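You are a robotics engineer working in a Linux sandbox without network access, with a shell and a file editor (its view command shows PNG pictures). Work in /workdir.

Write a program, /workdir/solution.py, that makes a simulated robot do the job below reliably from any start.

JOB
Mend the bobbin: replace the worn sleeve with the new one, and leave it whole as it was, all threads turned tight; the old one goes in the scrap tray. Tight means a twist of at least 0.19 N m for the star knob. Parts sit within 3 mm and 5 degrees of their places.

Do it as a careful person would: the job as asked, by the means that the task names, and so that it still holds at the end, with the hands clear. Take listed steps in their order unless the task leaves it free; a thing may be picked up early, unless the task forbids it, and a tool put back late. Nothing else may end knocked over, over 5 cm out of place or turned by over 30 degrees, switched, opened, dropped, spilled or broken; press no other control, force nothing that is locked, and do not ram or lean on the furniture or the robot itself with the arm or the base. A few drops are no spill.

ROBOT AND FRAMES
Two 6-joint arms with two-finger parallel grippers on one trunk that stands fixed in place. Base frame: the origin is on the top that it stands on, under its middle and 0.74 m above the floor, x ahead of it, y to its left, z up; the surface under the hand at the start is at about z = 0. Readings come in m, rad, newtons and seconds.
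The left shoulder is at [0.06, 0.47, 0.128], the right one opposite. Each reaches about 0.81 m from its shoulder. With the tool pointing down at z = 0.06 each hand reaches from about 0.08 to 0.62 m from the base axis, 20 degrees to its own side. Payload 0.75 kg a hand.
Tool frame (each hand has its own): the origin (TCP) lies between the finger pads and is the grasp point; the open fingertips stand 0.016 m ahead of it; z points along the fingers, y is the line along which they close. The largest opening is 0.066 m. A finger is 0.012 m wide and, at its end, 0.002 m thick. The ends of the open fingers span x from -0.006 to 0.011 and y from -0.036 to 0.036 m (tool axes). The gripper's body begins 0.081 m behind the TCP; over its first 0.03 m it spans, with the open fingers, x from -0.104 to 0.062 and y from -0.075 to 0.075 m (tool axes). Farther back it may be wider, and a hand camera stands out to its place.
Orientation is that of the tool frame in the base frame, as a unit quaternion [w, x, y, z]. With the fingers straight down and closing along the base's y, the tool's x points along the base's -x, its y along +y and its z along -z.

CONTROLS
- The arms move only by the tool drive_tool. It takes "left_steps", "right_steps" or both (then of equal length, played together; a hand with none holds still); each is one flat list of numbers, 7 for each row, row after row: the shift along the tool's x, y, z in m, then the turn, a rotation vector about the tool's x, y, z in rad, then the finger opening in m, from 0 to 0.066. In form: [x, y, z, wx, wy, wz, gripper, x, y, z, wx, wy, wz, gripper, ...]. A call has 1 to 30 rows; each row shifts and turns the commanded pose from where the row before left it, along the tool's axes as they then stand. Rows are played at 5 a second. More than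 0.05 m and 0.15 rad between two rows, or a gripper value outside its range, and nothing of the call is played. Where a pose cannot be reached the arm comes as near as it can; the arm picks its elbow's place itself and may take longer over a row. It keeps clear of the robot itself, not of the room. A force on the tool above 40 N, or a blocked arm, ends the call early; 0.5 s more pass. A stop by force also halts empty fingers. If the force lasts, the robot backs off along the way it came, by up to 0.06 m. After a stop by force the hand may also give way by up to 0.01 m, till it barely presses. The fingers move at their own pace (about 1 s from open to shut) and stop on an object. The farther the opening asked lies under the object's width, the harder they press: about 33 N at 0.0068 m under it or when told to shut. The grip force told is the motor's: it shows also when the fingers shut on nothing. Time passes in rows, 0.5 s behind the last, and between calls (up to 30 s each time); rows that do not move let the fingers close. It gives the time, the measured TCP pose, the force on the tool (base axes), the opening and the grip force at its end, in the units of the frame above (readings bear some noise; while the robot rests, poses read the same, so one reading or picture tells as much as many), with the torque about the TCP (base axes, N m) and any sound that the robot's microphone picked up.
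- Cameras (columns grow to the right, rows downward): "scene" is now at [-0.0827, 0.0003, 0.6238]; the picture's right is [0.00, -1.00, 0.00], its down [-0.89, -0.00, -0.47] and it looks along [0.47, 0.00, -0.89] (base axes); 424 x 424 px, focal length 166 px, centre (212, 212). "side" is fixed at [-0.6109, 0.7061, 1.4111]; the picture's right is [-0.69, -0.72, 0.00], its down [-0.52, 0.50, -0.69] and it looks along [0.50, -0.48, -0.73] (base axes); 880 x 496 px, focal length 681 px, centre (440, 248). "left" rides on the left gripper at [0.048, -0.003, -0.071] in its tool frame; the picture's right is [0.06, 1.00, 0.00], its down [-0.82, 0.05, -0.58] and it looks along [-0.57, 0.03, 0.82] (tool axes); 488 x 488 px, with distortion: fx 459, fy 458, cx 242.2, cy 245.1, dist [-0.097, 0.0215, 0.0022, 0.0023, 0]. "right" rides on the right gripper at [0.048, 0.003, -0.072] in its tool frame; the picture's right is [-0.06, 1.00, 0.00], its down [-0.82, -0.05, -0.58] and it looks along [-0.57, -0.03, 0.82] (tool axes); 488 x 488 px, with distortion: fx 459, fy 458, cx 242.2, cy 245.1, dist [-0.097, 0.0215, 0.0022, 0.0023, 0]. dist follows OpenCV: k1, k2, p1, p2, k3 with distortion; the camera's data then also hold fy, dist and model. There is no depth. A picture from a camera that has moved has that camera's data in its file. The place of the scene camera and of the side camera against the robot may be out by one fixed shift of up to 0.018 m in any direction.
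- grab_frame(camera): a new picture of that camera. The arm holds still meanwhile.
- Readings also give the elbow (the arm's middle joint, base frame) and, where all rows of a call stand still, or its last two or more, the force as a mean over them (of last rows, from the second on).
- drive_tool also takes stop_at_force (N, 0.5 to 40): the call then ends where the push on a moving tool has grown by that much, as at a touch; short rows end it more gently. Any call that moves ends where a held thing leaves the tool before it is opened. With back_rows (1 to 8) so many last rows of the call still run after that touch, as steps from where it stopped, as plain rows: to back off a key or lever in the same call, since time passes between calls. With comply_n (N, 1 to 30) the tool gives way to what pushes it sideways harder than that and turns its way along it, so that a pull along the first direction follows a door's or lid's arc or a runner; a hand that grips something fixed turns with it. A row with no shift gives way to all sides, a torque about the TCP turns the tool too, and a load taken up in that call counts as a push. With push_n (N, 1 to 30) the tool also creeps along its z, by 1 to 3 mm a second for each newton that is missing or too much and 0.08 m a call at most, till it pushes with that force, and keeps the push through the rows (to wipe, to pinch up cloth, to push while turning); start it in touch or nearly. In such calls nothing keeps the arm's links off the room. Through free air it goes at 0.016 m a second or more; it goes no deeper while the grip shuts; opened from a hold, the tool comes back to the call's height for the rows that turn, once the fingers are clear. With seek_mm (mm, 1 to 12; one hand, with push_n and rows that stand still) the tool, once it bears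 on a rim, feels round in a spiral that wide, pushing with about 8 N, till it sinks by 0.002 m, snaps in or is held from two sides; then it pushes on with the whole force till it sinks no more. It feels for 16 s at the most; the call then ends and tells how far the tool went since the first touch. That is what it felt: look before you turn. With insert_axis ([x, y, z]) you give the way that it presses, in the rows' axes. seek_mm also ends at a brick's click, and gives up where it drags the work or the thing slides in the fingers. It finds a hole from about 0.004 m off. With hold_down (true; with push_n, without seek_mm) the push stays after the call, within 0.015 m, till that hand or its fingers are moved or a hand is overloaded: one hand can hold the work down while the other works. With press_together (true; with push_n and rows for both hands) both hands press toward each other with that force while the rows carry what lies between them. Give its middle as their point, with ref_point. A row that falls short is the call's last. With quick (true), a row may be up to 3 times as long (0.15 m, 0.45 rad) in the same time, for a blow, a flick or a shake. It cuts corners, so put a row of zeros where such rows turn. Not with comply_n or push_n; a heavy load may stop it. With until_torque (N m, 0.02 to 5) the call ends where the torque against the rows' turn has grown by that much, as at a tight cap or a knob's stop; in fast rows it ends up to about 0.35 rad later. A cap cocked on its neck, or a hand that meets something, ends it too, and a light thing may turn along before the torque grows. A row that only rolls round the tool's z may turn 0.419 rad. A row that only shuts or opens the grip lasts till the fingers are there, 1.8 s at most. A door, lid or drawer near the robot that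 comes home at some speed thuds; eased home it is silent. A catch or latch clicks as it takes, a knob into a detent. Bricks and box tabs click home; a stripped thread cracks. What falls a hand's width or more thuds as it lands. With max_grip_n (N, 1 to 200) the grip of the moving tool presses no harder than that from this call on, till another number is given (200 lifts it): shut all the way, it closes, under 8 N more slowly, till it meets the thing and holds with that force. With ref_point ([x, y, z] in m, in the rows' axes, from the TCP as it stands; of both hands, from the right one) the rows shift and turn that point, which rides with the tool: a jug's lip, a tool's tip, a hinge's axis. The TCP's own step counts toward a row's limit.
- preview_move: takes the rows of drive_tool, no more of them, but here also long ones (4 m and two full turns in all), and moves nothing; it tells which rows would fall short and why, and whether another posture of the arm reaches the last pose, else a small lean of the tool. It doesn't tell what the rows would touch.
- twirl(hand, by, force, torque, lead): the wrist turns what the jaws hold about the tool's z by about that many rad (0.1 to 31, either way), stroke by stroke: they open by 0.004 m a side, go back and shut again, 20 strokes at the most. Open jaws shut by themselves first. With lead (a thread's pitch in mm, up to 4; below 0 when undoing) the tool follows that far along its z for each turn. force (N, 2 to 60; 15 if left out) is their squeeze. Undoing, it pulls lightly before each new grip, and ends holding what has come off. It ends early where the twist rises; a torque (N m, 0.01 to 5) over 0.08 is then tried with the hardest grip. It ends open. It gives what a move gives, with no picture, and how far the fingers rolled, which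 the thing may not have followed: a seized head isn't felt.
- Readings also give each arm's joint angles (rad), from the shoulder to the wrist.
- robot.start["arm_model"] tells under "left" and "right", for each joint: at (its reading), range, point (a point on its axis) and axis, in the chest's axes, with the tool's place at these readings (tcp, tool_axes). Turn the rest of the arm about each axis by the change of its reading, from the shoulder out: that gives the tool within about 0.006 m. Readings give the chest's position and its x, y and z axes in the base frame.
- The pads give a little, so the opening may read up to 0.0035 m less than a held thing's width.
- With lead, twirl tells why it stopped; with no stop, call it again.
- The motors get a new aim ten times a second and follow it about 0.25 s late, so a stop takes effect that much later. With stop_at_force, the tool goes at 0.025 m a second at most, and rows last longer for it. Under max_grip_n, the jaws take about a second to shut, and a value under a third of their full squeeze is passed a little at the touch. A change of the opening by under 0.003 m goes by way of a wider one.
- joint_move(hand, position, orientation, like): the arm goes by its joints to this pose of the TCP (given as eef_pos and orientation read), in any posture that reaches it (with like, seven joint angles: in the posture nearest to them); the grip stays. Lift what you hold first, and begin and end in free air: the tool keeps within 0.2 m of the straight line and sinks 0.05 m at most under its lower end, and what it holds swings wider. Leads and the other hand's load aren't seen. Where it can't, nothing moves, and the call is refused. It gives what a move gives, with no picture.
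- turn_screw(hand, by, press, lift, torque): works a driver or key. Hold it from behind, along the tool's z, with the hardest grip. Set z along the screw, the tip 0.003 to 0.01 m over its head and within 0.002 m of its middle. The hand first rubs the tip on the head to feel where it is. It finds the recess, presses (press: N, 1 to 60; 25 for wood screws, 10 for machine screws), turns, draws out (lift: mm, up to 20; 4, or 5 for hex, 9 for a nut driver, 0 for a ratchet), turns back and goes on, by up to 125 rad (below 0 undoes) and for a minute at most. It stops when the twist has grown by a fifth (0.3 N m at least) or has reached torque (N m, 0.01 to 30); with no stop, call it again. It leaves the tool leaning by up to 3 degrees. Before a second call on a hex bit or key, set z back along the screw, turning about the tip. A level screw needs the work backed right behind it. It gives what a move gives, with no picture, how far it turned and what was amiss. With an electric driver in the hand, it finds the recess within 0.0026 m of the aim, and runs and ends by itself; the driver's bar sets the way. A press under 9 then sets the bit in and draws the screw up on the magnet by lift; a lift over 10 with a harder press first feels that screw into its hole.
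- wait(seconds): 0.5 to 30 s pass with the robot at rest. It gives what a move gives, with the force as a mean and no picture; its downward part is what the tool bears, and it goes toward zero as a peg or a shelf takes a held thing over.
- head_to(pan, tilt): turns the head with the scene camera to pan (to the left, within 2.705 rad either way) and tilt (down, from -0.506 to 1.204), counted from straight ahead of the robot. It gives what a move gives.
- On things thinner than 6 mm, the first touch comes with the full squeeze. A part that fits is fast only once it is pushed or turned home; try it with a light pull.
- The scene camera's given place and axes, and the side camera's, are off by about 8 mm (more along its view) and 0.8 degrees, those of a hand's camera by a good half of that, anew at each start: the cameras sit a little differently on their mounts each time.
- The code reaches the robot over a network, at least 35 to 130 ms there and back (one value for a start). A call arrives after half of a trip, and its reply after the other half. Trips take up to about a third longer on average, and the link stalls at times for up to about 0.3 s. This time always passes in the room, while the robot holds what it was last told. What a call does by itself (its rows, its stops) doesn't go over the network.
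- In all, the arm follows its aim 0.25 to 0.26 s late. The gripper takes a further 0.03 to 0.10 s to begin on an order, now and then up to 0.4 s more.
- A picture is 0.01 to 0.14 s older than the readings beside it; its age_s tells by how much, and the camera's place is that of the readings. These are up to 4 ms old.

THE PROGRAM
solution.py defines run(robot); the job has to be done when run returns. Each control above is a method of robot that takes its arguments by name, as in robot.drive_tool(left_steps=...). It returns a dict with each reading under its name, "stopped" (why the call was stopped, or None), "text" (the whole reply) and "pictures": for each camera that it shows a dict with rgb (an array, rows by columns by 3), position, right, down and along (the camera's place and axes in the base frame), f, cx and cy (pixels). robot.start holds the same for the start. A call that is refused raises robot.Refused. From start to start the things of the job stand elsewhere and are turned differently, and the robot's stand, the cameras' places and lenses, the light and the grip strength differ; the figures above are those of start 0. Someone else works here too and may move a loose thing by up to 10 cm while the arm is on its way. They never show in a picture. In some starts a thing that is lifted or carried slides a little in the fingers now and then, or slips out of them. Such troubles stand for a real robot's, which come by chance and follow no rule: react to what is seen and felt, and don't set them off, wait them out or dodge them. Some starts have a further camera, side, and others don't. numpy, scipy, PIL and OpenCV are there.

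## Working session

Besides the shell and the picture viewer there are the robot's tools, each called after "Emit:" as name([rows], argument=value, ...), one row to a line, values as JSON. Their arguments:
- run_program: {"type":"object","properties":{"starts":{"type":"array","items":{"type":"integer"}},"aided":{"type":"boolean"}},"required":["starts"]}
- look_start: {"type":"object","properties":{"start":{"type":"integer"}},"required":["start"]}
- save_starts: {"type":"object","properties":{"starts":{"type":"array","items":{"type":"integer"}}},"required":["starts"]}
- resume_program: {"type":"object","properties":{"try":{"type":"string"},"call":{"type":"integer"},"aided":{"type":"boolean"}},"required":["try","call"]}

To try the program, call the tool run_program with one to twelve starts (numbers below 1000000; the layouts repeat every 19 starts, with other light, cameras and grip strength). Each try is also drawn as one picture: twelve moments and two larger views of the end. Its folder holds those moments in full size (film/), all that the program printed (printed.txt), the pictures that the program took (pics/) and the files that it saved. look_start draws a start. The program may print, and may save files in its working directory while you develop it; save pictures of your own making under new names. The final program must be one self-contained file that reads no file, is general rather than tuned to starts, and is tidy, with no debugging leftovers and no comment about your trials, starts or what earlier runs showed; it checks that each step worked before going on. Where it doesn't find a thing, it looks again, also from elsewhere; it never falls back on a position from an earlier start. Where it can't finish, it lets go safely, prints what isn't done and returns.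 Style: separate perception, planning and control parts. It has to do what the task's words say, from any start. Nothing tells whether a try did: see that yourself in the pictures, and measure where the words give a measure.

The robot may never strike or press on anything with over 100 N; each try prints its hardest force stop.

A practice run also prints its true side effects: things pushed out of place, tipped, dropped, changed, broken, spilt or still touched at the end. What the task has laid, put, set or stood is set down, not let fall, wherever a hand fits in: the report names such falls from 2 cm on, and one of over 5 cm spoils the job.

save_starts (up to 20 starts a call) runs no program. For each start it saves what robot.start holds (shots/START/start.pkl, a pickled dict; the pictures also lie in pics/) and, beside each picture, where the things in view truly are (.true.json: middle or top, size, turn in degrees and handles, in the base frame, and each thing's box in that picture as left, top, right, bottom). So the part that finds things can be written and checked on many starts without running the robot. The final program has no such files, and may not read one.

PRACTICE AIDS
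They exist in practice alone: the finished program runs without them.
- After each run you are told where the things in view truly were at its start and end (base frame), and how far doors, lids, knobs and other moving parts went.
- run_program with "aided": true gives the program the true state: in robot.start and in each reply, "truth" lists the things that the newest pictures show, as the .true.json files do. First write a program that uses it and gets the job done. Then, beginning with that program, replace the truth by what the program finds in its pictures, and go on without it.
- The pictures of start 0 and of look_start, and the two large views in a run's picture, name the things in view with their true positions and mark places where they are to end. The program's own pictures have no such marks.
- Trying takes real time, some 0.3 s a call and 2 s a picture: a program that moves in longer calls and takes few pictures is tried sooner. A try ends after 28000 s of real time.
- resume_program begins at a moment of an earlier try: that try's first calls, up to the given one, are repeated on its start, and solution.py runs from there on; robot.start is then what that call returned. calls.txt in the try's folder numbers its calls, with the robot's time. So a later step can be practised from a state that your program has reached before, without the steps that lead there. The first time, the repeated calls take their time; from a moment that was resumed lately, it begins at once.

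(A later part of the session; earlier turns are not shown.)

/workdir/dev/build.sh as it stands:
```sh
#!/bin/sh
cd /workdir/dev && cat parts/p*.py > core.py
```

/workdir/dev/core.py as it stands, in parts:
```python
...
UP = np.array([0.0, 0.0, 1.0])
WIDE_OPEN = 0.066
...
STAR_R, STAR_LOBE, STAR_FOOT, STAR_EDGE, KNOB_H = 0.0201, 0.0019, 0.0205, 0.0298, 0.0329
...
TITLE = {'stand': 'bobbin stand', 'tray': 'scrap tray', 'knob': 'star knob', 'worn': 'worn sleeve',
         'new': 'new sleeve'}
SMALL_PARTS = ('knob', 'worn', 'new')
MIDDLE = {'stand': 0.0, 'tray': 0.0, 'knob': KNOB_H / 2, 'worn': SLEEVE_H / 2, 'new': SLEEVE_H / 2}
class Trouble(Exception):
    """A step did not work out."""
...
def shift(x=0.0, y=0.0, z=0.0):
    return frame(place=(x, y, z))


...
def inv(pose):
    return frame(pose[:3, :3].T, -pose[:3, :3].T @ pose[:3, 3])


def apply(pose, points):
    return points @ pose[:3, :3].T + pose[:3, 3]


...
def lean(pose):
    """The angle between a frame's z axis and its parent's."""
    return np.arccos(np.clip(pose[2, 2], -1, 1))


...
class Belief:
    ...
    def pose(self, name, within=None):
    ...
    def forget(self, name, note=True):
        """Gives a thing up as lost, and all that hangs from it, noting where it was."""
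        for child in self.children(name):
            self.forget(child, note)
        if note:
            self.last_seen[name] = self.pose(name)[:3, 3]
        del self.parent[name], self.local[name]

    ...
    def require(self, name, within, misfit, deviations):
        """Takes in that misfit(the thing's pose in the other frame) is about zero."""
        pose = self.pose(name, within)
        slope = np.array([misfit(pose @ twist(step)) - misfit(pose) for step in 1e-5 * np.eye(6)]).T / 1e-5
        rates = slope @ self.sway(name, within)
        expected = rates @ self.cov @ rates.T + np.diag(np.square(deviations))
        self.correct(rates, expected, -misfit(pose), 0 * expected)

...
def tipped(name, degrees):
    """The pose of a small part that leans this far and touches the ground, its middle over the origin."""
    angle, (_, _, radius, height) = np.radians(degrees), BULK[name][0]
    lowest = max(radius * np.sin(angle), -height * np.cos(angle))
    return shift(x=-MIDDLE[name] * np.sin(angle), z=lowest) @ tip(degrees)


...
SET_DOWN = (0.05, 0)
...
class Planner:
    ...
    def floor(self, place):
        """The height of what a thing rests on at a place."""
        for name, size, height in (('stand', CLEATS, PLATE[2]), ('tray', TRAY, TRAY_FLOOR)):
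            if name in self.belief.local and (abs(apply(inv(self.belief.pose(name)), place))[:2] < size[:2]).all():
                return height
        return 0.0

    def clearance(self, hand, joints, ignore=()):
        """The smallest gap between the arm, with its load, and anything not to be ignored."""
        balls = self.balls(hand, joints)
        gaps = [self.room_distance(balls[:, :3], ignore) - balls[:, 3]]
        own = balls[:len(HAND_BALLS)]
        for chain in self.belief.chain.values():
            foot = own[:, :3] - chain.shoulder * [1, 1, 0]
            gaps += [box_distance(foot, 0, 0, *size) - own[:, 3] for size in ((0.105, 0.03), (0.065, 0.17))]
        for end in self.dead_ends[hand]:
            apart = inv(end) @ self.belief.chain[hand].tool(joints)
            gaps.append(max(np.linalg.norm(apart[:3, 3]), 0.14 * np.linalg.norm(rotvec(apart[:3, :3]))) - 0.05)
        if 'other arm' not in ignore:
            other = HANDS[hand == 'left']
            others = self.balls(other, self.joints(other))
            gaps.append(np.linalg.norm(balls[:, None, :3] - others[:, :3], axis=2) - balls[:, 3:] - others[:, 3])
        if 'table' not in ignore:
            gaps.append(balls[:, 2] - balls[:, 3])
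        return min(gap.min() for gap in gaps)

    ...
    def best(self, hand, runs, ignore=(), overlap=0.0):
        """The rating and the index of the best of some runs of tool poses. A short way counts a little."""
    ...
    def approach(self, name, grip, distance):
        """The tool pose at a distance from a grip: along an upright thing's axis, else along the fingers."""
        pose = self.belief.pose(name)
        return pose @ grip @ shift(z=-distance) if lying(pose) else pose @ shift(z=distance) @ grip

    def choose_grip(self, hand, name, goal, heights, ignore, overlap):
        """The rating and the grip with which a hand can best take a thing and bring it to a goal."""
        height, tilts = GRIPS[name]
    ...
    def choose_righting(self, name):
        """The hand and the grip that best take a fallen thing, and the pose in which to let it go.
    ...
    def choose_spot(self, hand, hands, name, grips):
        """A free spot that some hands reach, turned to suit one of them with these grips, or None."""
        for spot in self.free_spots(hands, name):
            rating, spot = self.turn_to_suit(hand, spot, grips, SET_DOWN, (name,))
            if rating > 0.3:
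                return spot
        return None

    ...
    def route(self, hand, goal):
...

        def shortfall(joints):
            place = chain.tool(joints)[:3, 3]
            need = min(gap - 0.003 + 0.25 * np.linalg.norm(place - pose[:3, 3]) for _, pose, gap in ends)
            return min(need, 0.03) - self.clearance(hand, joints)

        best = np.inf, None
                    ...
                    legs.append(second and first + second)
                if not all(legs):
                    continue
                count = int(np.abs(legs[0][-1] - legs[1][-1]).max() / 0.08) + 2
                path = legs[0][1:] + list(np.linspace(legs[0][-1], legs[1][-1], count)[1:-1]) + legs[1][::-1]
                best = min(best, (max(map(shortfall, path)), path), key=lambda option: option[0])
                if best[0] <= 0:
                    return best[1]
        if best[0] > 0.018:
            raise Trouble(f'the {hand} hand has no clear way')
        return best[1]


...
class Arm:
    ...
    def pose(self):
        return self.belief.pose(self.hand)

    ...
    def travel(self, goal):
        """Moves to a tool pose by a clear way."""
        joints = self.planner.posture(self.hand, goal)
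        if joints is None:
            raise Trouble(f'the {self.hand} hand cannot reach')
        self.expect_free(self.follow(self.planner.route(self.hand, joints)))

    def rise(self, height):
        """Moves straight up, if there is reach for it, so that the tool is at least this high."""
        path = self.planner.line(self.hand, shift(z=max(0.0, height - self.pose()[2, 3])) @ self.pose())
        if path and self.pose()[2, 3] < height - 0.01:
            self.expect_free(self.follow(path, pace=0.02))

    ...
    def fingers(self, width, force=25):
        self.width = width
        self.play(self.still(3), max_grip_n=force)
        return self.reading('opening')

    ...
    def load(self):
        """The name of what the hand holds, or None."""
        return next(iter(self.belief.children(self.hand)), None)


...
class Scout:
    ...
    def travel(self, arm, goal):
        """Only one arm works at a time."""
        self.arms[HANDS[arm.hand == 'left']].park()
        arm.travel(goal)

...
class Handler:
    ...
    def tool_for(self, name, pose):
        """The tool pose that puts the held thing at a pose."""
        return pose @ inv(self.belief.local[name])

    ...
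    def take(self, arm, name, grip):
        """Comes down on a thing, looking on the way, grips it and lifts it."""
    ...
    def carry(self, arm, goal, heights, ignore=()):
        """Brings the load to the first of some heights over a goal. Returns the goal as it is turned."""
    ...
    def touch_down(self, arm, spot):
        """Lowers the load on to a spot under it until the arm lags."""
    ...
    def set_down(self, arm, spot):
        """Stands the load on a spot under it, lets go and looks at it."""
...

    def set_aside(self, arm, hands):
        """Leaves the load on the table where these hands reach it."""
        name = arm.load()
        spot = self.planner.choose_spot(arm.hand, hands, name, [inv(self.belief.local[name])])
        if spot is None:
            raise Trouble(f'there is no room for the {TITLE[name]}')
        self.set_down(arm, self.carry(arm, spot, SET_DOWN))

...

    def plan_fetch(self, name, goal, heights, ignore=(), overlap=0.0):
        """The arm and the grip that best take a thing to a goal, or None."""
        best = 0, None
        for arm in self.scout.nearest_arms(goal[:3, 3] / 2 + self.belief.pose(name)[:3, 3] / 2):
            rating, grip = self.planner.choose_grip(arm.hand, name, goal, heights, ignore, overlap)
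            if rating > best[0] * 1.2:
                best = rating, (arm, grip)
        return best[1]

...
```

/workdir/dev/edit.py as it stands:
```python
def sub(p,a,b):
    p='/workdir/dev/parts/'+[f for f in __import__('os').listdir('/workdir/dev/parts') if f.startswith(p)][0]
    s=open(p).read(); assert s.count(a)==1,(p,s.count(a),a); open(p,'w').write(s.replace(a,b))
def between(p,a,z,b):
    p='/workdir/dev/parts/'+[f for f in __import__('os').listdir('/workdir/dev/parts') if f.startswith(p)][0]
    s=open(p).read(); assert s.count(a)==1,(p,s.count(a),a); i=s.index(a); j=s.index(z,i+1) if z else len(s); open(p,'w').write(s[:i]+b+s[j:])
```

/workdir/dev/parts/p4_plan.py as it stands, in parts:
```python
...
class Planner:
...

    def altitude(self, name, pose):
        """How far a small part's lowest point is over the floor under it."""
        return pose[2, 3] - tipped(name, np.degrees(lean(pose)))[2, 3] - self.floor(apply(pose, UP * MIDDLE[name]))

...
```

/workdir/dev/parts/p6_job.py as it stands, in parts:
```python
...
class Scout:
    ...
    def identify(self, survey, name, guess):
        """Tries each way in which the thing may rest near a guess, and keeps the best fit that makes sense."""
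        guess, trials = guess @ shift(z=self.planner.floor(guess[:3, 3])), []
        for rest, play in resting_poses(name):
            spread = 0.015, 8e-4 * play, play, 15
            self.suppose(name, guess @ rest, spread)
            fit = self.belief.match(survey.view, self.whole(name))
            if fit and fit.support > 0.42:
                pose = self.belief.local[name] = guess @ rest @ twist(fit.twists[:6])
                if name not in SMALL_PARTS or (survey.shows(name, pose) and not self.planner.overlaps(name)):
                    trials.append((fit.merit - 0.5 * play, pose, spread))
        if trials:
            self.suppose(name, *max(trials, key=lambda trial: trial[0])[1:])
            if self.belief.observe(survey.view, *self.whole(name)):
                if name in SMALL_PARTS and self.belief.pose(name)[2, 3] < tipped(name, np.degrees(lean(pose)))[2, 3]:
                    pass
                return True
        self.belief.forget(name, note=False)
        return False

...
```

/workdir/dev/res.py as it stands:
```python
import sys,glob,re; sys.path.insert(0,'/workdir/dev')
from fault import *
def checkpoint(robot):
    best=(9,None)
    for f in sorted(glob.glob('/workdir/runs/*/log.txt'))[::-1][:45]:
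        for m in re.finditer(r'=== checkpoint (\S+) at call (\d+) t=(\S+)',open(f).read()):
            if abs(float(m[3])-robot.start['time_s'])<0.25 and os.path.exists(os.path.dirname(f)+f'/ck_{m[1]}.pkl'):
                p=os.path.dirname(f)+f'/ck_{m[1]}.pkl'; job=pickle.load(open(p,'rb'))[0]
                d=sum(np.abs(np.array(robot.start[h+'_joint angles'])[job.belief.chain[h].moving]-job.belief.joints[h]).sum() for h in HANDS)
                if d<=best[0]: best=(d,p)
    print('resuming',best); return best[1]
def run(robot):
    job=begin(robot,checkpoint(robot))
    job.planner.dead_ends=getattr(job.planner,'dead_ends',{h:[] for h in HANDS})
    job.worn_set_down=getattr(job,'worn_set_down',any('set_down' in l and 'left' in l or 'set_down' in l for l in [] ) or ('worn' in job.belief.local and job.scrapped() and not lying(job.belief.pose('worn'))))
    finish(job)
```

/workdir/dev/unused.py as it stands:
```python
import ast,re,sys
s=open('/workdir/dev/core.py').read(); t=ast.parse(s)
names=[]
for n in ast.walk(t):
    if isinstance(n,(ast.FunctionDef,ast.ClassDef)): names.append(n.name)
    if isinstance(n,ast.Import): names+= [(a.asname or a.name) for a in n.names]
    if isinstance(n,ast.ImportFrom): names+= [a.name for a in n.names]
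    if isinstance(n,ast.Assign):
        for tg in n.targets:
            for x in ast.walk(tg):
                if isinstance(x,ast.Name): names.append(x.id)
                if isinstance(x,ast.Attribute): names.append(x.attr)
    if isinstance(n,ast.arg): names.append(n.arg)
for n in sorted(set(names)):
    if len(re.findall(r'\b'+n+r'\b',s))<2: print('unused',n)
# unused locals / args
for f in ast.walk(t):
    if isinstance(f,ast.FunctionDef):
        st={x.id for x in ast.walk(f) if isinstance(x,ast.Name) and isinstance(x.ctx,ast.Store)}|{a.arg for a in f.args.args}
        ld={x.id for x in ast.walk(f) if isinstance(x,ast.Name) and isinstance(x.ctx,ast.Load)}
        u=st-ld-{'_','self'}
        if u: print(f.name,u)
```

```bash
cd /workdir && cat dev/parts/p3_survey.py; cat dev/hook.py dev/fault.py
```

```text
# =================================================================================================
# Perception: finding things on the table
# =================================================================================================

# How a small part may lean, and give or take how much, in degrees: on level ground or propped up on something.
LEANS = {'knob': ((0, 2), (105, 2), (180, 2), (0, 14), (105, 14), (180, 14)),
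         'worn': ((0, 2), (90, 2), (0, 12), (58, 10), (80, 8))}
LEANS['new'] = LEANS['worn']


def tipped(name, degrees):
    """The pose of a small part that leans this far and touches the ground, its middle over the origin."""
    angle, (_, _, radius, height) = np.radians(degrees), BULK[name][0]
    lowest = max(radius * np.sin(angle), -height * np.cos(angle))
    return shift(x=-MIDDLE[name] * np.sin(angle), z=lowest) @ tip(degrees)


def resting_poses(name):
    """The ways in which a loose thing may rest, each with the play of its lean."""
    return [(spin(np.radians(angle)) @ tipped(name, degrees), play) for degrees, play in LEANS.get(name, [(0, 2)])
            for angle in (range(0, 360, 30) if degrees % 180 else [0])]


def perches(name):
    """The ways in which a part may sit loose on the bobbin, each with its doubt. The knob may sit askew."""
    if name != 'knob':
        return [(shift(z=height), doubt(3e-4, 0.01, 0.2, 15)) for height in (COLLAR_TOP, 0.06, 0.09, 0.11)]
    askew = shift(x=0.005, z=THREAD_START + 0.002) @ tip(24)
    return ([(shift(z=THREAD_START), doubt(3e-4, 0.003, 0.2, 15))]
            + [(spin(angle) @ askew, doubt(0.004, 0.003, 7, 15)) for angle in np.radians(range(0, 360, 45))])


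class Survey:
    """The table as one camera sees it, with colours taken against the table's own.

    known holds balls (x, y, z, radius) round what is already accounted for.
    """

    def __init__(self, view, eye, known=np.zeros((0, 4))):
        self.view, self.eye = view, eye
        self.open = self.uncovered(known)
        grid = np.stack(np.meshgrid(np.arange(0, 0.5, 0.01), np.arange(-0.45, 0.45, 0.01), [0]), -1)
        pixels = self.pixels(grid.reshape(-1, 3))
        colours = view.sample(view.raw, pixels[view.sample(self.open, pixels)])
        colours = colours[colours[:, 2] > 0.5 * colours[:, 1]]
        if len(colours) > 50:
            view.balance(np.median(colours[colours.mean(1) >= np.percentile(colours.mean(1), 40)], 0))
        red, green, blue = np.log(np.maximum(view.rgb, 0.03)).transpose(2, 0, 1)
        self.light, self.blueness, self.redness = (red + green + blue) / 3, blue - red, red - green
        self.red = (self.redness > 0.35) & (self.blueness < -0.25)
        self.brown = (self.blueness < -0.11) & (self.redness > -0.27 * self.blueness) & ~self.red
        self.grey = ((self.light < -0.75) & (self.redness < 0.2) & (self.blueness > -0.3)) | (self.blueness > 0.12)

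    def uncovered(self, balls):
        covered, focal = self.view.hidden.copy(), self.view.focal[0]
        for centre, radius in zip(apply(inv(self.eye), balls[:, :3]), balls[:, 3]):
            if centre[2] > radius + 0.02:
                size = int(focal * radius * np.linalg.norm(centre) / centre[2] ** 2) + 1
                cv2.circle(covered, np.round(self.view.project(centre)).astype(int).tolist(), size, 1, -1)
        return covered == 0

    def pixels(self, points):
        return self.view.project(apply(inv(self.eye), points))

    def places(self, pixels, height):
        """Where the rays through the pixels meet a level plane."""
        rays = np.c_[(pixels - self.view.centre) / self.view.focal, np.ones(len(pixels))] @ self.eye[:3, :3].T
        return self.eye[:3, 3] + rays * (height - self.eye[2, 3]) / np.minimum(rays[:, 2:], -1e-3)

    def patches(self, mask, height):
        """The places of the mask's connected patches within the arms' reach, the largest first."""
        joined = cv2.morphologyEx(mask.astype(np.uint8), cv2.MORPH_CLOSE, np.ones((3, 3), np.uint8))
        _, labels, stats, _ = cv2.connectedComponentsWithStats(joined)
        smallest = 1.6e-4 * (self.view.focal[0] / (self.eye[2, 3] - height)) ** 2
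        found = []
        for label in 1 + np.argsort(-stats[1:, cv2.CC_STAT_AREA]):
            if stats[label, cv2.CC_STAT_AREA] >= smallest:
                places = self.places(np.argwhere(labels == label)[:, ::-1], height)
                x, y, _ = places.mean(0)
                if -0.04 < x < 0.75 and -0.75 < y < 0.56:
                    found.append(places)
        return found

    def rectangles(self, mask, size):
        """Poses for a flat rectangle of this size, its long side along y."""
        for places in self.patches(mask, size[2]):
            middle, (first, second), angle = cv2.minAreaRect(places[:, :2].astype(np.float32))
            if 0.5 < max(first, second) / size[1] / 2 < 1.5 and min(first, second) > 0.6 * size[0]:
                yield shift(*middle) @ spin(wrap(2 * np.radians(angle + 90 * (first > second))) / 2)

    def guesses(self, name):
        """Rough poses, on the table, of the patches that have the thing's colour."""
        if name == 'stand':
            return list(self.rectangles(self.blueness > 0.3, PLATE))
        if name == 'tray':
            return list(self.rectangles((self.blueness < -0.35) & (self.redness < 0.2), (*TRAY[:2], 0.025)))
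        return self.spots({'new': self.red, 'worn': self.brown & self.open, 'knob': self.grey & self.open}[name])

    def spots(self, mask):
        """Rough poses of the patches that are no larger than a small part."""
        return [shift(*places.mean(0)[:2]) for places in self.patches(mask, 0.035)
                if np.ptp(places, axis=0).max() < 0.16]

    def changes(self, earlier, known):
        """Where the same camera now sees something else than in an earlier survey."""
        change = abs(np.log((self.view.rgb + 0.15) / (earlier.view.rgb + 0.15))).max(2)
        return self.spots((change > 0.25) & self.uncovered(known))

    def shows(self, name, pose):
        """Whether a small part's colour is where it should be. Both sleeves are brown inside."""
        mask = {'new': self.red | self.brown, 'worn': self.brown, 'knob': self.grey}[name]
        girth = circle(12) * (STAR_R / 2 if name == 'knob' else BORE_R)
        pixels = self.pixels(apply(pose, np.vstack([girth + UP * MIDDLE[name] * part for part in (0.6, 1.4)])))
        usable = self.view.usable(pixels)
        return self.view.sample(mask, pixels[usable]).sum() > 0.6 * max(usable.sum(), 0.7 * len(pixels))

    def on_leaflet(self, pose, leaflet):
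        """Whether what seems to stand at the pose is only drawn on the leaflet."""
        if leaflet is None:
            return False
        eye, spot = apply(inv(leaflet), np.array([self.eye[:3, 3], pose[:3, 3] + 0.03 * UP]))
        before, behind = (point @ [LEAFLET_H, 0, -LEAFLET_LEAN] for point in (eye, spot))
        crossing = eye + (spot - eye) * before / (before - behind)
        return behind > -0.003 and abs(crossing[1]) < LEAFLET_HALF

    def leaflet(self):
        """The pose of the middle of the leaflet's front foot, x pointing backwards, or None."""
        paper = (abs(self.blueness - 0.13) < 0.055) & (abs(self.redness + 0.045) < 0.035) & (self.light > -0.1)
        table = (abs(self.blueness) < 0.06) & (abs(self.redness) < 0.05)
        wall = (abs(self.blueness - 0.2) < 0.06) & (abs(self.redness + 0.12) < 0.03)
        evidence = paper - ((table | wall) & (self.light > -0.7)).astype(np.float32)
        evidence = cv2.GaussianBlur(evidence, (0, 0), 1.0)
        patches = self.patches(paper, 0.08)
        if not patches or len(patches[0]) < 200:
            return None
        side, slope = np.array([0, LEAFLET_HALF, 0]), np.array([LEAFLET_LEAN, 0, LEAFLET_H])
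        back = np.array([LEAFLET_DEPTH, 0, 0])
        across, part = np.linspace(-0.95, 0.95, 15)[:, None], np.linspace(0.1, 0.9, 7)[:, None]
        inside = np.vstack([across * side + rise * slope for rise in (0.04, 0.3, 0.6, 0.95)]
                           + [part * way + 0.95 * end for way in (slope, back) for end in (side, -side)])
        outside = np.vstack([across * side - 0.06 * back, part * back + 1.06 * side,
                             part * slope - 1.06 * side])
        best = np.r_[np.median(patches[0], 0)[:2], 0.0]
        for span in (0.24, 0.06, 0.02):
            steps, top = np.linspace(-span, span, 21), (-np.inf, best)
            places = best[:2] + np.stack(np.meshgrid(steps, steps), -1).reshape(-1, 2)
            for angle in best[2] + 3 * steps:
                score = 0
                for points, sign in ((inside, 1), (outside, -1)):
                    pixels = self.pixels(apply(spin(angle), points) + np.c_[places, 0 * places[:, 0]][:, None])
                    score = score + sign * self.view.sample(evidence, pixels).sum(1)
                if score.max() > top[0]:
                    top = score.max(), np.r_[places[score.argmax()], angle]
            best = top[1]
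        return shift(*best[:2]) @ spin(best[2])


"""Development wrapper: logs calls, draws fits, compares with the truth, saves checkpoints."""
import sys, os, pickle, time, builtins, traceback
sys.path.insert(0,'/workdir/dev')
import numpy as np, cv2
import core
from core import *
np.set_printoptions(precision=4,suppress=True,linewidth=200)
NAME={'stand':'bobbin stand','worn':'worn sleeve','new':'new sleeve','knob':'star knob','tray':'scrap tray'}
MID={'stand':0.0665,'worn':0.044,'new':0.044,'knob':0.016,'tray':0.0175}
S=type('S',(),{})(); S.n=0; S.f=None; S.truth={}; S.job=None; S.k=0; S.t=0; S.last=None
def log(*a): builtins.print(*a,file=S.f,flush=True)
class Proxy:
    def __init__(s,robot): s.r=robot; s.start=robot.start; s.Refused=robot.Refused
    def __getattr__(s,name):
        fn=getattr(s.r,name)
        def call(**kw):
            out=fn(**kw); S.n+=1; S.t=out.get('time_s',S.t)
            for t in out.get('truth') or []:
                if 'centre' in t: S.truth[t['name']]=t
            if name=='drive_tool':
                h='left' if 'left_steps' in kw else 'right'; rows=np.array(kw[h+'_steps']).reshape(-1,7)
                opt={k:v for k,v in kw.items() if not k.endswith('_steps')}
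                log(f'[{S.n}] t={S.t} {h} rows {len(rows)} sum {(rows[:,:3].sum(0)*1e3).round(1)} roll {rows[:,5].sum():.2f} g {rows[-1,6]} {opt or ""} -> {out[h+"_eef_pos"]} j7 {out[h+"_joint angles"][6]} F {out[h+"_force"]} T {out[h+"_ft_torque"]} op {out[h+"_opening"]} {out[h+"_grasp_force"]}', out['stopped'] or '')
            elif name!='grab_frame': log(f'[{S.n}] {name} {kw}')
            if name!='grab_frame':
                for l in out['text'].split('\n'):
                    if 'out of reach' in l or l and not l.startswith(('time_s','left','right','chest','head','truth')): log('      >>',l[:400])
            return out
        return call
def overlay(view,fit,text,scale=1.5):
    im=cv2.resize(np.clip(view.raw,0,255).astype(np.uint8)[:,:,::-1],None,fx=scale,fy=scale,interpolation=cv2.INTER_CUBIC).copy()
    if fit is not None:
        for p,w in zip(fit.samples.pixel,fit.weight):
            cv2.circle(im,tuple(int(v) for v in np.round(((p+.5)*scale-.5)*8)),10 if view.camera!='scene' else 4,(0,255,0) if w>.3 else (0,0,255),-1,cv2.LINE_AA,3)
    cv2.putText(im,text,(3,int(im.shape[0]-8)),0,.7,(0,255,255),2)
    return im
def report(b,names):
    for n in names:
        if n in NAME and n in b.local:
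            T=b.pose(n); c=apply(T,UP*MID[n]); t=S.truth.get(NAME[n]); par=b.parent[n]; L=b.local[n]
            sd=np.sqrt(np.diag(b.cov[b.block[n],b.block[n]]))
            log(f'      {n}: {c} tilt {np.degrees(lean(T)):.2f} yaw {np.degrees(heading(T)):.0f}',f'| in {par}: {(L[:3,3]*1e3).round(1)} ax {L[:3,2].round(3)}' if par else '', f'| true {t["centre"]} tilt {t["tilt"]} yaw {t["yaw"]}' if t else '')
def slim(view):
    import copy
    v=copy.copy(view); v.neutral=np.median((view.raw/np.maximum(view.rgb,1e-3)).reshape(-1,3),0); v.raw=cv2.imencode('.png',np.clip(view.raw+.5,0,255).astype(np.uint8))[1]; v.rgb=None; v.hidden=None; v.slopes=None; v.edge_maps=None
    return v
def unslim(f):
    b,v,names,slack=pickle.load(open(f,'rb')); v.raw=cv2.imdecode(v.raw,1).astype(np.float32); v.balance(v.neutral); v.hidden=np.zeros(v.raw.shape[:2],np.uint8)
    return b,v,names,slack
_match=Belief.match; _observe=Belief.observe
def match(self,view,names,slack=Belief.SLACK):
    t0=time.time(); pre=pickle.dumps((self,slim(view),names,slack)) if KEEP else None
    fit=_match(self,view,names,slack); S.k+=1; S.last=fit
    txt=f'{S.n} {"+".join(names)} '+(f'{fit.support:.2f}' if fit else 'none')
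    os.makedirs('fit',exist_ok=True); stem=f'fit/{S.n:03d}_{S.k:03d}_{"+".join(names)}'
    cv2.imwrite(stem+'.jpg',overlay(view,fit,txt))
    if KEEP: open(stem+'.pkl','wb').write(pre)
    if fit:
        x=fit.evidence[2].reshape(-1,6)
        log(f'   fit {view.camera} {txt} n={len(fit.weight)} each',[round(float(fit.weight[fit.samples.owner==i].mean()),2) if (fit.samples.owner==i).any() else None for i in range(len(names))],f'|u| {np.linalg.norm(fit.u):.1f}',' '.join(f'{(r[:3]*1e3).round(1)}{np.degrees(r[3:]).round(1)}' for r in x),f'{time.time()-t0:.2f}s')
    else: log('   fit',view.camera,txt)
    return fit
def observe(self,view,*names,**kw):
    ok=_observe(self,view,*names,**kw); report(self,names)
    if not ok: log('      NOT SEEN')
    return ok
KEEP=True
Belief.match=match; Belief.observe=observe
_play=Arm.play
def play(self,rows,**o):
    before=self.belief.joints[self.hand].copy(); r=_play(self,rows,**o); j=self.belief.joints[self.hand]
    log('      lead',((self.command-j)*1e3).round(1).tolist(),'moved',((j-before)*1e3).round(1).tolist(),'sense',self.sense.astype(int).tolist(),'bias',(self.bias*1e3).round().tolist())
    return r
Arm.play=play
def rel(job,name):
    T=job.belief.pose(name,'stand'); t=S.truth.get(NAME[name]); s=S.truth.get(NAME['stand'])
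    log(f'      REL {name} bottom {(T[:3,3]*1e3).round(1)} tilt {np.degrees(T[:2,2]).round(1)}', f'| true mid {(np.array(t["centre"])-np.r_[s["centre"][:2],MID[name]])*1e3} tilt {t["tilt"]}' if t and s else '')
def put_robot(job,r):
    job.robot=r; job.scout.robot=r; job.failures=(Trouble,r.Refused,np.linalg.LinAlgError) if r else None
    for a in job.arms.values(): a.robot=r
def save(tag):
    job=S.job; robot=job.robot
    put_robot(job,None); pickle.dump((job,S.n,S.truth),open(f'ck_{tag}.pkl','wb')); put_robot(job,robot); log(f'=== checkpoint {tag} at call {S.n} t={S.t}')
def begin(robot,resume=None):
    S.f=open('log.txt','w'); S.n=0; S.k=0; S.truth={}; S.step=0; robot=Proxy(robot)
    if resume:
        job,S.n,S.truth=pickle.load(open(resume,'rb')); put_robot(job,robot)
    else:
        pickle.dump(robot.start,open('start_copy.pkl','wb'))
        for t in robot.start.get('truth') or []:
            if 'centre' in t: S.truth[t['name']]=t
        job=Job(robot)
    S.job=job
    return job
def _print(*a):
    builtins.print(f'[call {S.n} t={S.t}]',*a); log('!!!',*a)
core.print=_print
_undone=Job.undone
def undone(self):
    out=[]
    for title,step in _undone(self):
        def go(title=title,step=step):
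            S.step+=1; tag=f'{S.step:02d}_{title.replace(" ","_")}'; save(tag); t0=time.process_time()
            log(f"STEP {tag} call {S.n}")
            try: step()
            except Trouble: log(traceback.format_exc()); raise
            finally: log(f'=== end {tag} cpu {time.process_time()-t0:.1f}')
        out.append((title,go))
    return out
Job.undone=undone
def traced(cls,name,fmt=None):
    fn=getattr(cls,name)
    def w(self,*a,**k):
        t0=time.process_time()
        txt=' '.join(x.hand if isinstance(x,Arm) else str(x[:3,3].round(3)) if isinstance(x,np.ndarray) and x.shape==(4,4) else str(x) if isinstance(x,(str,int,float,tuple)) else '' for x in a)
        log(f'--> {name} {txt}')
        r=fn(self,*a,**k)
        if isinstance(r,(bool,float,np.floating,np.bool_)): log(f'<-- {name} = {r}')
        return r
    setattr(cls,name,w)
for n in 'study_bobbin glance spot identify inspect fell_back find'.split(): traced(Scout,n)
for n in 'take draw_off carry stand_up touch_down set_down set_aside fetch enter lower leave_on_bobbin'.split(): traced(Handler,n)
for n in 'reach grip release tighten'.split(): traced(Turner,n)
for n in 'travel park'.split(): traced(Arm,n)
traced(Job,'recover')
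_watch=Handler.watch
def watch(self,arm):
    _watch(self,arm)
    if S.truth: rel(S.job,arm.load())
Handler.watch=watch
def finish(job):
    job.mend(); job.leave(); errors(job); _print('END',job.report())
def errors(job):
    b=job.belief
    for h in HANDS:
        d=inv(b.given_mount[h])@b.local[h+' eye']; sd=np.sqrt(np.diag(b.cov))
        log('   ',h,'joint err deg',np.degrees(b.error[h]).round(2),'mount',(d[:3,3]*1e3).round(1),np.degrees(rotvec(d[:3,:3])).round(2),'sd',(sd[b.block[h+' eye']][:3]*1e3).round(1),'cam in tool',b.local[h+' eye'][:3,3],'bias',(job.arms[h].bias*1e3).round())
if hasattr(Scout,'overview'):
    _overview=Scout.overview
    def overview(self):
        old=self.planner.leaflet; s=_overview(self); new=self.planner.leaflet; t=S.truth.get('leaflet')
        f=lambda T: None if T is None else (apply(T,np.array([LEAFLET_DEPTH/2,0,0]))[:2].round(3).tolist(),round(np.degrees(heading(T))-90,1))
        log('   LEAFLET',f(old),'->',f(new),'| true',t and (t['centre'],t['yaw']))
        return s
    Scout.overview=overview
"""Development only: makes a load fall, or the belief wrong, to try the recovery."""
from hook import *
import hook
def drop(name,nth=1,part=0.5,tilt=0,axis=(0,1,0),height=None,at=None):
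    _travel=Arm.travel; count=[0]
    def travel(self,goal):
        if self.load()==name:
            count[0]+=1
            if count[0]==nth:
                path=self.planner.route(self.hand,self.planner.posture(self.hand,goal))
                self.follow(path[:max(1,int(len(path)*part))])
                if tilt or height is not None or at is not None:
                    T=self.belief.pose(name); mid=apply(T,UP*MIDDLE[name])
                    new=mid.copy()
                    if height is not None: new[2]=height
                    if at is not None: new[:2]=at
                    G=shift(*new)@frame(rot(np.radians(tilt)*unit(np.array(axis,float))))@shift(*-mid)@self.pose()
                    self.slide(G)
                log('#### DROP',name,self.belief.pose(name)[:3,3])
                self.fingers(WIDE_OPEN); self.fingers(0,7)
                raise Trouble('forced drop')
        return _travel(self,goal)
    Arm.travel=travel
def misplace(job,name,dx,dy):
    job.belief.local[name]=shift(dx,dy)@job.belief.local[name]
```

```bash
cd /workdir && export OMP_NUM_THREADS=1 OPENBLAS_NUM_THREADS=1 && python3 dev/t_rt.py 2>&1 | tail -30; ls runs/064_start76 runs/064_start81 runs/064_start82 | head -120 | tr '\n' ' '
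```

```text
knob left from [ 0.773  0.154  2.046  0.765  0.955 -1.832] 0.8054600546347734 0.0037248353490007763 to [ 1.046  0.945  0.797 -0.494  2.154 -0.628] 0.04540320396145514 0.027355380956365388
[-3.054 -1.815  0.035 -3.054 -1.833 -3.054] [3.054 1.222 3.107 3.054 2.199 3.054]
tool z [-0.31  -0.489 -0.815] [ 0.008  0.776 -0.631]
0.1 [[True, False], [0.004, -0.031, -0.008], [0.004, -0.041, -0.044]]
0.14 [[True, False], [0.004, -0.005, -0.004], [0.004, -0.016, -0.032]]
0.18 [[True, False], [True, False], [0.004, 0.024, -0.013]]
0.22 [[True, False], [True, False], [0.004, 0.064, 0.002]]
0.26 [[True, False], [True, False], [True, False]]
0.3 [[True, False], [True, False], [True, False]]
worn left from [ 0.822  0.944  0.851  0.794  1.555 -2.314] 0.27781397730542223 0.005367416262515663 to [ 1.847 -0.12   2.488 -1.726  0.704 -0.922] 0.5537208280586915 0.04407698648700679
[-3.054 -1.815  0.035 -3.054 -1.833 -3.054] [3.054 1.222 3.107 3.054 2.199 3.054]
tool z [-0.619 -0.382 -0.687] [ 0.45  -0.755 -0.476]
0.1 [[0.005, -0.032, 0.044], [-0.005, -0.008, 0.044], [-0.005, 0.005, 0.021]]
0.14 [[0.005, -0.031, 0.044], [-0.004, -0.007, 0.044], [-0.005, 0.018, 0.021]]
0.18 [[0.005, -0.024, 0.044], [-0.001, 0.02, 0.044], [-0.004, 0.021, 0.021]]
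0.22 [[False, True], [-0.001, 0.046, 0.044], [-0.003, 0.031, 0.031]]
0.26 [[False, True], [-0.0, 0.078, 0.044], [-0.001, 0.06, 0.044]]
0.3 [[False, True], [0.001, 0.078, 0.044], [-0.001, 0.078, 0.044]]
runs/064_start76: calls.txt ck_01_survey_the_table.pkl ck_02_unscrew_the_star_knob.pkl ck_03_put_the_star_knob_aside.pkl ck_04_find_the_star_knob.pkl ck_05_stand_the_star_knob_up.pkl ck_06_find_the_star_knob.pkl ck_07_stand_the_star_knob_up.pkl ck_08_find_the_star_knob.pkl ck_09_stand_the_star_knob_up.pkl ck_10_find_the_star_knob.pkl ck_11_stand_the_star_knob_up.pkl ck_12_find_the_star_knob.pkl ck_13_stand_the_star_knob_up.pkl ck_14_find_the_star_knob.pkl ck_15_stand_the_star_knob_up.pkl ck_16_find_the_star_knob.pkl ck_17_stand_the_star_knob_up.pkl ck_18_find_the_star_knob.pkl ck_19_stand_the_star_knob_up.pkl ck_20_find_the_star_knob.pkl ck_21_stand_the_star_knob_up.pkl ck_22_find_the_star_knob.pkl ck_23_stand_the_star_knob_up.pkl ck_24_find_the_star_knob.pkl ck_25_stand_the_star_knob_up.pkl ck_26_find_the_star_knob.pkl ck_27_stand_the_star_knob_up.pkl ck_28_find_the_star_knob.pkl ck_29_stand_the_star_knob_up.pkl ck_30_find_the_star_knob.pkl ck_31_stand_the_star_knob_up.pkl ck_32_find_the_star_knob.pkl ck_33_stand_the_star_knob_up.pkl ck_34_find_the_star_knob.pkl ck_35_stand_the_star_knob_up.pkl ck_36_find_the_star_knob.pkl ck_37_stand_the_star_knob_up.pkl ck_38_find_the_star_knob.pkl ck_39_stand_the_star_knob_up.pkl ck_40_find_the_star_knob.pkl ck_41_stand_the_star_knob_up.pkl ck_42_find_the_star_knob.pkl ck_43_stand_the_star_knob_up.pkl ck_44_find_the_star_knob.pkl ck_45_stand_the_star_knob_up.pkl ck_46_find_the_star_knob.pkl ck_47_stand_the_star_knob_up.pkl ck_48_find_the_star_knob.pkl ck_49_stand_the_star_knob_up.pkl ck_50_find_the_star_knob.pkl ck_51_stand_the_star_knob_up.pkl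 ck_52_find_the_star_knob.pkl ck_53_stand_the_star_knob_up.pkl ck_54_find_the_star_knob.pkl ck_55_stand_the_star_knob_up.pkl ck_56_find_the_star_knob.pkl ck_57_stand_the_star_knob_up.pkl ck_58_find_the_star_knob.pkl ck_59_stand_the_star_knob_up.pkl ck_60_find_the_star_knob.pkl film film.png fit log.txt pics printed.txt solution.py start_copy.pkl  runs/064_start81: calls.txt ck_01_survey_the_table.pkl ck_02_unscrew_the_star_knob.pkl ck_03_put_the_star_knob_aside.pkl ck_04_find_the_star_knob.pkl ck_05_stand_the_star_knob_up.pkl ck_06_find_the_star_knob.pkl ck_07_scrap_the_worn_sleeve.pkl ck_08_find_the_worn_sleeve.pkl ck_09_fit_the_new_sleeve.pkl ck_10_find_the_new_sleeve.pkl ck_11_stand_the_new_sleeve_up.pkl ck_12_find_the_new_sleeve.pkl ck_13_fit_the_new_sleeve.pkl ck_14_put_the_star_knob_back.pkl ck_15_find_the_star_knob.pkl ck_16_stand_the_star_knob_up.pkl ck_17_put_the_star_knob_back.pkl ck_18_put_the_star_knob_back.pkl ck_19_put_the_star_knob_back.pkl ck_20_put_the_star_knob_back.pkl ck_21_put_the_star_knob_back.pkl ck_22_put_the_star_knob_back.pkl ck_23_put_the_star_knob_back.pkl ck_24_put_the_star_knob_back.pkl film film.png fit log.txt pics printed.txt solution.py start_copy.pkl  runs/064_start82: calls.txt ck_01_survey_the_table.pkl ck_02_unscrew_the_star_knob.pkl ck_03_put_the_star_knob_aside.pkl ck_04_find_the_star_knob.pkl ck_05_scrap_the_worn_sleeve.pkl ck_06_find_the_worn_sleeve.pkl ck_07_stand_the_worn_sleeve_up.pkl ck_08_scrap_the_worn_sleeve.pkl ck_09_scrap_the_worn_sleeve.pkl ck_10_scrap_the_worn_sleeve.pkl ck_11_scrap_the_worn_sleeve.pkl ck_12_scrap_the_worn_sleeve.pkl 
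```

```bash
cd /workdir && export OMP_NUM_THREADS=1 OPENBLAS_NUM_THREADS=1 && python3 - <<'E'
import sys; sys.path.insert(0,'dev')
from edit import *
sub('p6','''                if name in SMALL_PARTS and self.belief.pose(name)[2, 3] < tipped(name, np.degrees(lean(pose)))[2, 3]:
                    pass
                return True
''','''                if name in SMALL_PARTS and self.planner.altitude(name, self.belief.pose(name)) < 0:
                    self.belief.require(name, None, lambda pose: np.r_[self.planner.altitude(name, pose)], [5e-4])
                return True
''')
sub('p4','''        def shortfall(joints):
''','''        def shortfall(joints, ample=0.03):
''')
sub('p4','''            return min(need, 0.03) - self.clearance(hand, joints)
''','''            return min(need, ample) - self.clearance(hand, joints)
''')
sub('p4','''        if best[0] > 0.018:
''','''        if best[1] is None or max(shortfall(joints, 0.018) for joints in best[1]) > 0.018:
''')
between('p6','''    def set_aside(self, arm, hands):''','''    def plan_fetch(''','''    def lay_down(self, arm, spot):
        """Lowers a load that leans, and lets it settle as it will, to be looked for anew."""
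        self.touch_down(arm, spot)
        self.belief.forget(arm.load())
        arm.fingers(WIDE_OPEN)
        arm.rise(arm.pose()[2, 3] + 0.1)

    def set_aside(self, arm, hands):
        """Leaves the load on the table where these hands reach it. Failing that, what was just lifted is laid back."""
        name = arm.load()
        spot = self.planner.choose_spot(arm.hand, hands, name, [inv(self.belief.local[name])])
        if spot is None:
            altitude = self.planner.altitude(name, self.belief.pose(name))
            if altitude < 0.07:
                self.lay_down(arm, shift(z=-altitude) @ self.belief.pose(name))
            raise Trouble(f'there is no room for the {TITLE[name]}')
        self.set_down(arm, self.carry(arm, spot, SET_DOWN))

    def stand_up(self, name):
        """Takes a fallen thing and turns it towards upright."""
        hand, grip, spot = self.planner.choose_righting(name)
        arm, end_to_end = self.arms[hand], abs(grip[2, 1]) > 0.9
        if end_to_end:
            arm.fingers(KNOB_H + 0.016)
        self.take(arm, name, grip)
        arm.travel(self.tool_for(name, shift(z=SET_DOWN[0]) @ spot))
        self.lay_down(arm, spot)

''')
E
bash dev/build.sh; awk 'length>120' dev/core.py; python3 dev/unused.py; grep -n "checkpoint" runs/064_start76/log.txt | head -8;  grep -n "checkpoint" runs/064_start81/log.txt | sed -n 15,18p; grep -n "checkpoint" runs/064_start82/log.txt | sed -n 6,9p
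```

```text
1:=== checkpoint 01_survey_the_table at call 0 t=0
48:=== checkpoint 02_unscrew_the_star_knob at call 16 t=35.7
317:=== checkpoint 03_put_the_star_knob_aside at call 102 t=233.4
378:=== checkpoint 04_find_the_star_knob at call 112 t=251.2
482:=== checkpoint 05_stand_the_star_knob_up at call 127 t=313.6
545:=== checkpoint 06_find_the_star_knob at call 151 t=382.9
598:=== checkpoint 07_stand_the_star_knob_up at call 157 t=405.5
664:=== checkpoint 08_find_the_star_knob at call 182 t=463.0
1381:=== checkpoint 15_find_the_star_knob at call 313 t=785.4
1464:=== checkpoint 16_stand_the_star_knob_up at call 319 t=803.2
1528:=== checkpoint 17_put_the_star_knob_back at call 334 t=850.5
1563:=== checkpoint 18_put_the_star_knob_back at call 337 t=856.0
583:=== checkpoint 06_find_the_worn_sleeve at call 154 t=378.9
684:=== checkpoint 07_stand_the_worn_sleeve_up at call 172 t=452.4
758:=== checkpoint 08_scrap_the_worn_sleeve at call 193 t=513.5
791:=== checkpoint 09_scrap_the_worn_sleeve at call 196 t=518.5
```

```bash
cd /workdir && export OMP_NUM_THREADS=1 OPENBLAS_NUM_THREADS=1 && python3 - <<'E'
import sys; sys.path.insert(0,'dev')
from edit import *
between('p4','''    def altitude(self, name, pose):''','''    def clearance(''','')
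sub('p3','''def resting_poses(name):''','''def altitude(name, pose):
    """How far a small part's lowest point is over the table."""
    return pose[2, 3] - tipped(name, np.degrees(lean(pose)))[2, 3]


def resting_poses(name):''')
sub('p6','''                if name in SMALL_PARTS and self.planner.altitude(name, self.belief.pose(name)) < 0:
                    self.belief.require(name, None, lambda pose: np.r_[self.planner.altitude(name, pose)], [5e-4])
''','''                if name in SMALL_PARTS and altitude(name, self.belief.pose(name)) < 0:
                    self.belief.require(name, None, lambda pose: np.r_[altitude(name, pose)], [5e-4])
''')
sub('p6','''            altitude = self.planner.altitude(name, self.belief.pose(name))
            if altitude < 0.07:
                self.lay_down(arm, shift(z=-altitude) @ self.belief.pose(name))
''','''            pose = self.belief.pose(name)
            drop = altitude(name, pose) - self.planner.floor(apply(pose, UP * MIDDLE[name]))
            if drop < 0.07:
                self.lay_down(arm, shift(z=-drop) @ pose)
''')
E
bash dev/build.sh; awk 'length>120' dev/core.py; python3 dev/unused.py; sed -i 's/\[::-1\]\[:45\]/[::-1][:80]/' dev/res.py; sed -i '/worn_set_down/d' dev/res.py; cp dev/res.py solution.py
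```

```text
(no output)
```

Emit:
resume_program(try="064_start76", call=112, aided=true)

```text
start 76: the program ran to its end; ended at 802 s after 216 calls; force stops 0; side effects: none; picture: runs/065_start76/film.png
truly, at the start (base frame, m): new sleeve middle [0.248, -0.271, 0.044], turned -35.0 degrees; star knob middle [0.215, -0.03, 0.135], turned -90.0 degrees; worn sleeve middle [0.215, -0.03, 0.074], turned -90.0 degrees; drum scrap top [0.215, 0.2, 0.004], turned -87.0 degrees; bobbin stand middle [0.215, -0.03, 0.067], turned -90.0 degrees; scrap tray middle [0.215, 0.2, 0.018], turned -87.0 degrees; leaflet middle [0.548, -0.406, 0.133], turned -87.0 degrees
truly, at the end (base frame, m): new sleeve middle [0.215, -0.029, 0.074], turned -105.0 degrees; star knob middle [0.215, -0.03, 0.144], turned -110.0 degrees; worn sleeve middle [0.222, 0.218, 0.048], turned -118.0 degrees; drum scrap top [0.215, 0.21, 0.004], turned -87.0 degrees; leaflet middle [0.548, -0.406, 0.133], turned -87.0 degrees; scrap tray middle [0.215, 0.21, 0.018], turned -87.0 degrees
resuming (np.float64(0.010497537521264725), '/workdir/runs/064_start76/ck_04_find_the_star_knob.pkl')
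[call 328 t=801.5] END The bobbin is mended.
```

Emit:
resume_program(try="064_start81", call=319, aided=true)

```text
start 81: the program ran to its end; ended at 1348 s after 203 calls; force stops 0; side effects: drum sleeve old was dropped, not set down; drum knob was dropped, not set down; picture: runs/066_start81/film.png
truly, at the start (base frame, m): new sleeve middle [0.14, -0.119, 0.044], turned -136.0 degrees; star knob middle [0.215, 0.07, 0.135], turned -90.0 degrees; worn sleeve middle [0.215, 0.07, 0.074], turned -90.0 degrees; drum scrap top [0.215, 0.3, 0.004], turned -87.0 degrees; bobbin stand middle [0.215, 0.07, 0.067], turned -90.0 degrees; scrap tray middle [0.215, 0.3, 0.018], turned -87.0 degrees; leaflet middle [0.35, -0.312, 0.133], turned -85.0 degrees
truly, at the end (base frame, m): new sleeve middle [0.214, 0.07, 0.074], turned 170.0 degrees; star knob middle [0.215, 0.071, 0.144], turned 70.0 degrees; worn sleeve middle [0.194, 0.352, 0.047], turned -23.0 degrees; drum scrap top [0.214, 0.307, 0.004], turned -87.0 degrees; leaflet middle [0.35, -0.312, 0.133], turned -85.0 degrees; scrap tray middle [0.214, 0.307, 0.018], turned -87.0 degrees
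resuming (np.float64(0.014498251033112386), '/workdir/runs/064_start81/ck_16_stand_the_star_knob_up.pkl')
[call 389 t=1000.8] Could not put the star knob back this time: the left hand was stopped: stopped in row 6 (left hand): the held thing left the tool; the commanded pose is now the measured one
[call 415 t=1075.9] Could not put the star knob back this time: the left hand was stopped: stopped in row 10 (left hand): the held thing left the tool; the commanded pose is now the measured one
[call 441 t=1151.3] Could not put the star knob back this time: the left hand was stopped: stopped in row 11 (left hand): the held thing left the tool; the commanded pose is now the measured one
[call 522 t=1348.1] END The bobbin is mended.
```

Emit:
resume_program(try="064_start82", call=172, aided=true)

```text
start 82: the program ran to its end; ended at 804 s after 164 calls; force stops 0; side effects: none; picture: runs/067_start82/film.png
truly, at the start (base frame, m): new sleeve middle [0.218, -0.195, 0.044], turned 130.0 degrees; star knob middle [0.215, -0.03, 0.135], turned -90.0 degrees; worn sleeve middle [0.215, -0.03, 0.074], turned -90.0 degrees; drum scrap top [0.215, 0.2, 0.004], turned -87.0 degrees; bobbin stand middle [0.215, -0.03, 0.067], turned -90.0 degrees; scrap tray middle [0.215, 0.2, 0.018], turned -87.0 degrees; leaflet middle [0.421, -0.427, 0.133], turned -84.0 degrees
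truly, at the end (base frame, m): new sleeve middle [0.215, -0.031, 0.074], turned -179.0 degrees; star knob middle [0.215, -0.031, 0.144], turned -20.0 degrees; worn sleeve middle [0.211, 0.206, 0.048], turned -91.0 degrees; drum scrap top [0.215, 0.2, 0.004], turned -87.0 degrees; leaflet middle [0.421, -0.427, 0.133], turned -84.0 degrees; scrap tray middle [0.215, 0.2, 0.018], turned -87.0 degrees
resuming (np.float64(0.029119676006815243), '/workdir/runs/064_start82/ck_07_stand_the_worn_sleeve_up.pkl')
[call 336 t=803.6] END The bobbin is mended.
```

```bash
cd /workdir && grep -n -E "checkpoint|!!!|--> (take|carry|enter|stand_up|find|leave_on|fell_back)|<-- (fell_back|find)" runs/066_start81/log.txt | cut -c1-170
```

```text
1:=== checkpoint 01_stand_the_star_knob_up at call 319 t=0
3:--> stand_up knob
4:--> take left knob [-0.002  0.001 -0.   ]
56:=== checkpoint 02_find_the_star_knob at call 339 t=852.6
58:--> find knob
59:--> fell_back knob
60:<-- fell_back = False
107:<-- find = True
109:=== checkpoint 03_stand_the_star_knob_up at call 345 t=871.3
111:--> stand_up knob
112:--> take left knob [-0.004  0.     0.028]
176:=== checkpoint 04_find_the_star_knob at call 372 t=942.4
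178:--> find knob
179:--> fell_back knob
180:<-- fell_back = False
227:<-- find = True
229:=== checkpoint 05_put_the_star_knob_back at call 378 t=964.0
233:--> take left knob [0.    0.    0.028]
288:!!! Could not put the star knob back this time: the left hand was stopped: stopped in row 6 (left hand): the held thing left the tool; the commanded pose is now the m
298:=== checkpoint 06_find_the_star_knob at call 395 t=1009.6
300:--> find knob
301:--> fell_back knob
302:<-- fell_back = False
350:<-- find = True
352:=== checkpoint 07_put_the_star_knob_back at call 402 t=1035.9
356:--> take left knob [0.    0.    0.028]
387:--> carry left [0.218 0.069 0.   ] (0.163, 0.128) 
421:!!! Could not put the star knob back this time: the left hand was stopped: stopped in row 10 (left hand): the held thing left the tool; the commanded pose is now the 
431:=== checkpoint 08_find_the_star_knob at call 421 t=1083.9
433:--> find knob
434:--> fell_back knob
435:<-- fell_back = False
483:<-- find = True
485:=== checkpoint 09_put_the_star_knob_back at call 428 t=1109.9
489:--> take left knob [0.    0.    0.028]
520:--> carry left [0.218 0.069 0.   ] (0.163, 0.128) 
554:!!! Could not put the star knob back this time: the left hand was stopped: stopped in row 11 (left hand): the held thing left the tool; the commanded pose is now the 
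564:=== checkpoint 10_find_the_star_knob at call 447 t=1159.3
566:--> find knob
567:--> fell_back knob
568:<-- fell_back = False
614:<-- find = True
616:=== checkpoint 11_stand_the_star_knob_up at call 452 t=1176.5
618:--> stand_up knob
619:--> take left knob [-0.004  0.001  0.027]
707:=== checkpoint 12_find_the_star_knob at call 477 t=1242.5
709:--> find knob
710:--> fell_back knob
711:<-- fell_back = False
758:<-- find = True
760:=== checkpoint 13_put_the_star_knob_back at call 483 t=1264.2
764:--> take left knob [0.    0.    0.028]
795:--> carry left [0.218 0.069 0.   ] (0.163, 0.128) 
802:--> enter left 0.133 0.0035
893:--> leave_on_bobbin left
914:!!! END The bobbin is mended.
```

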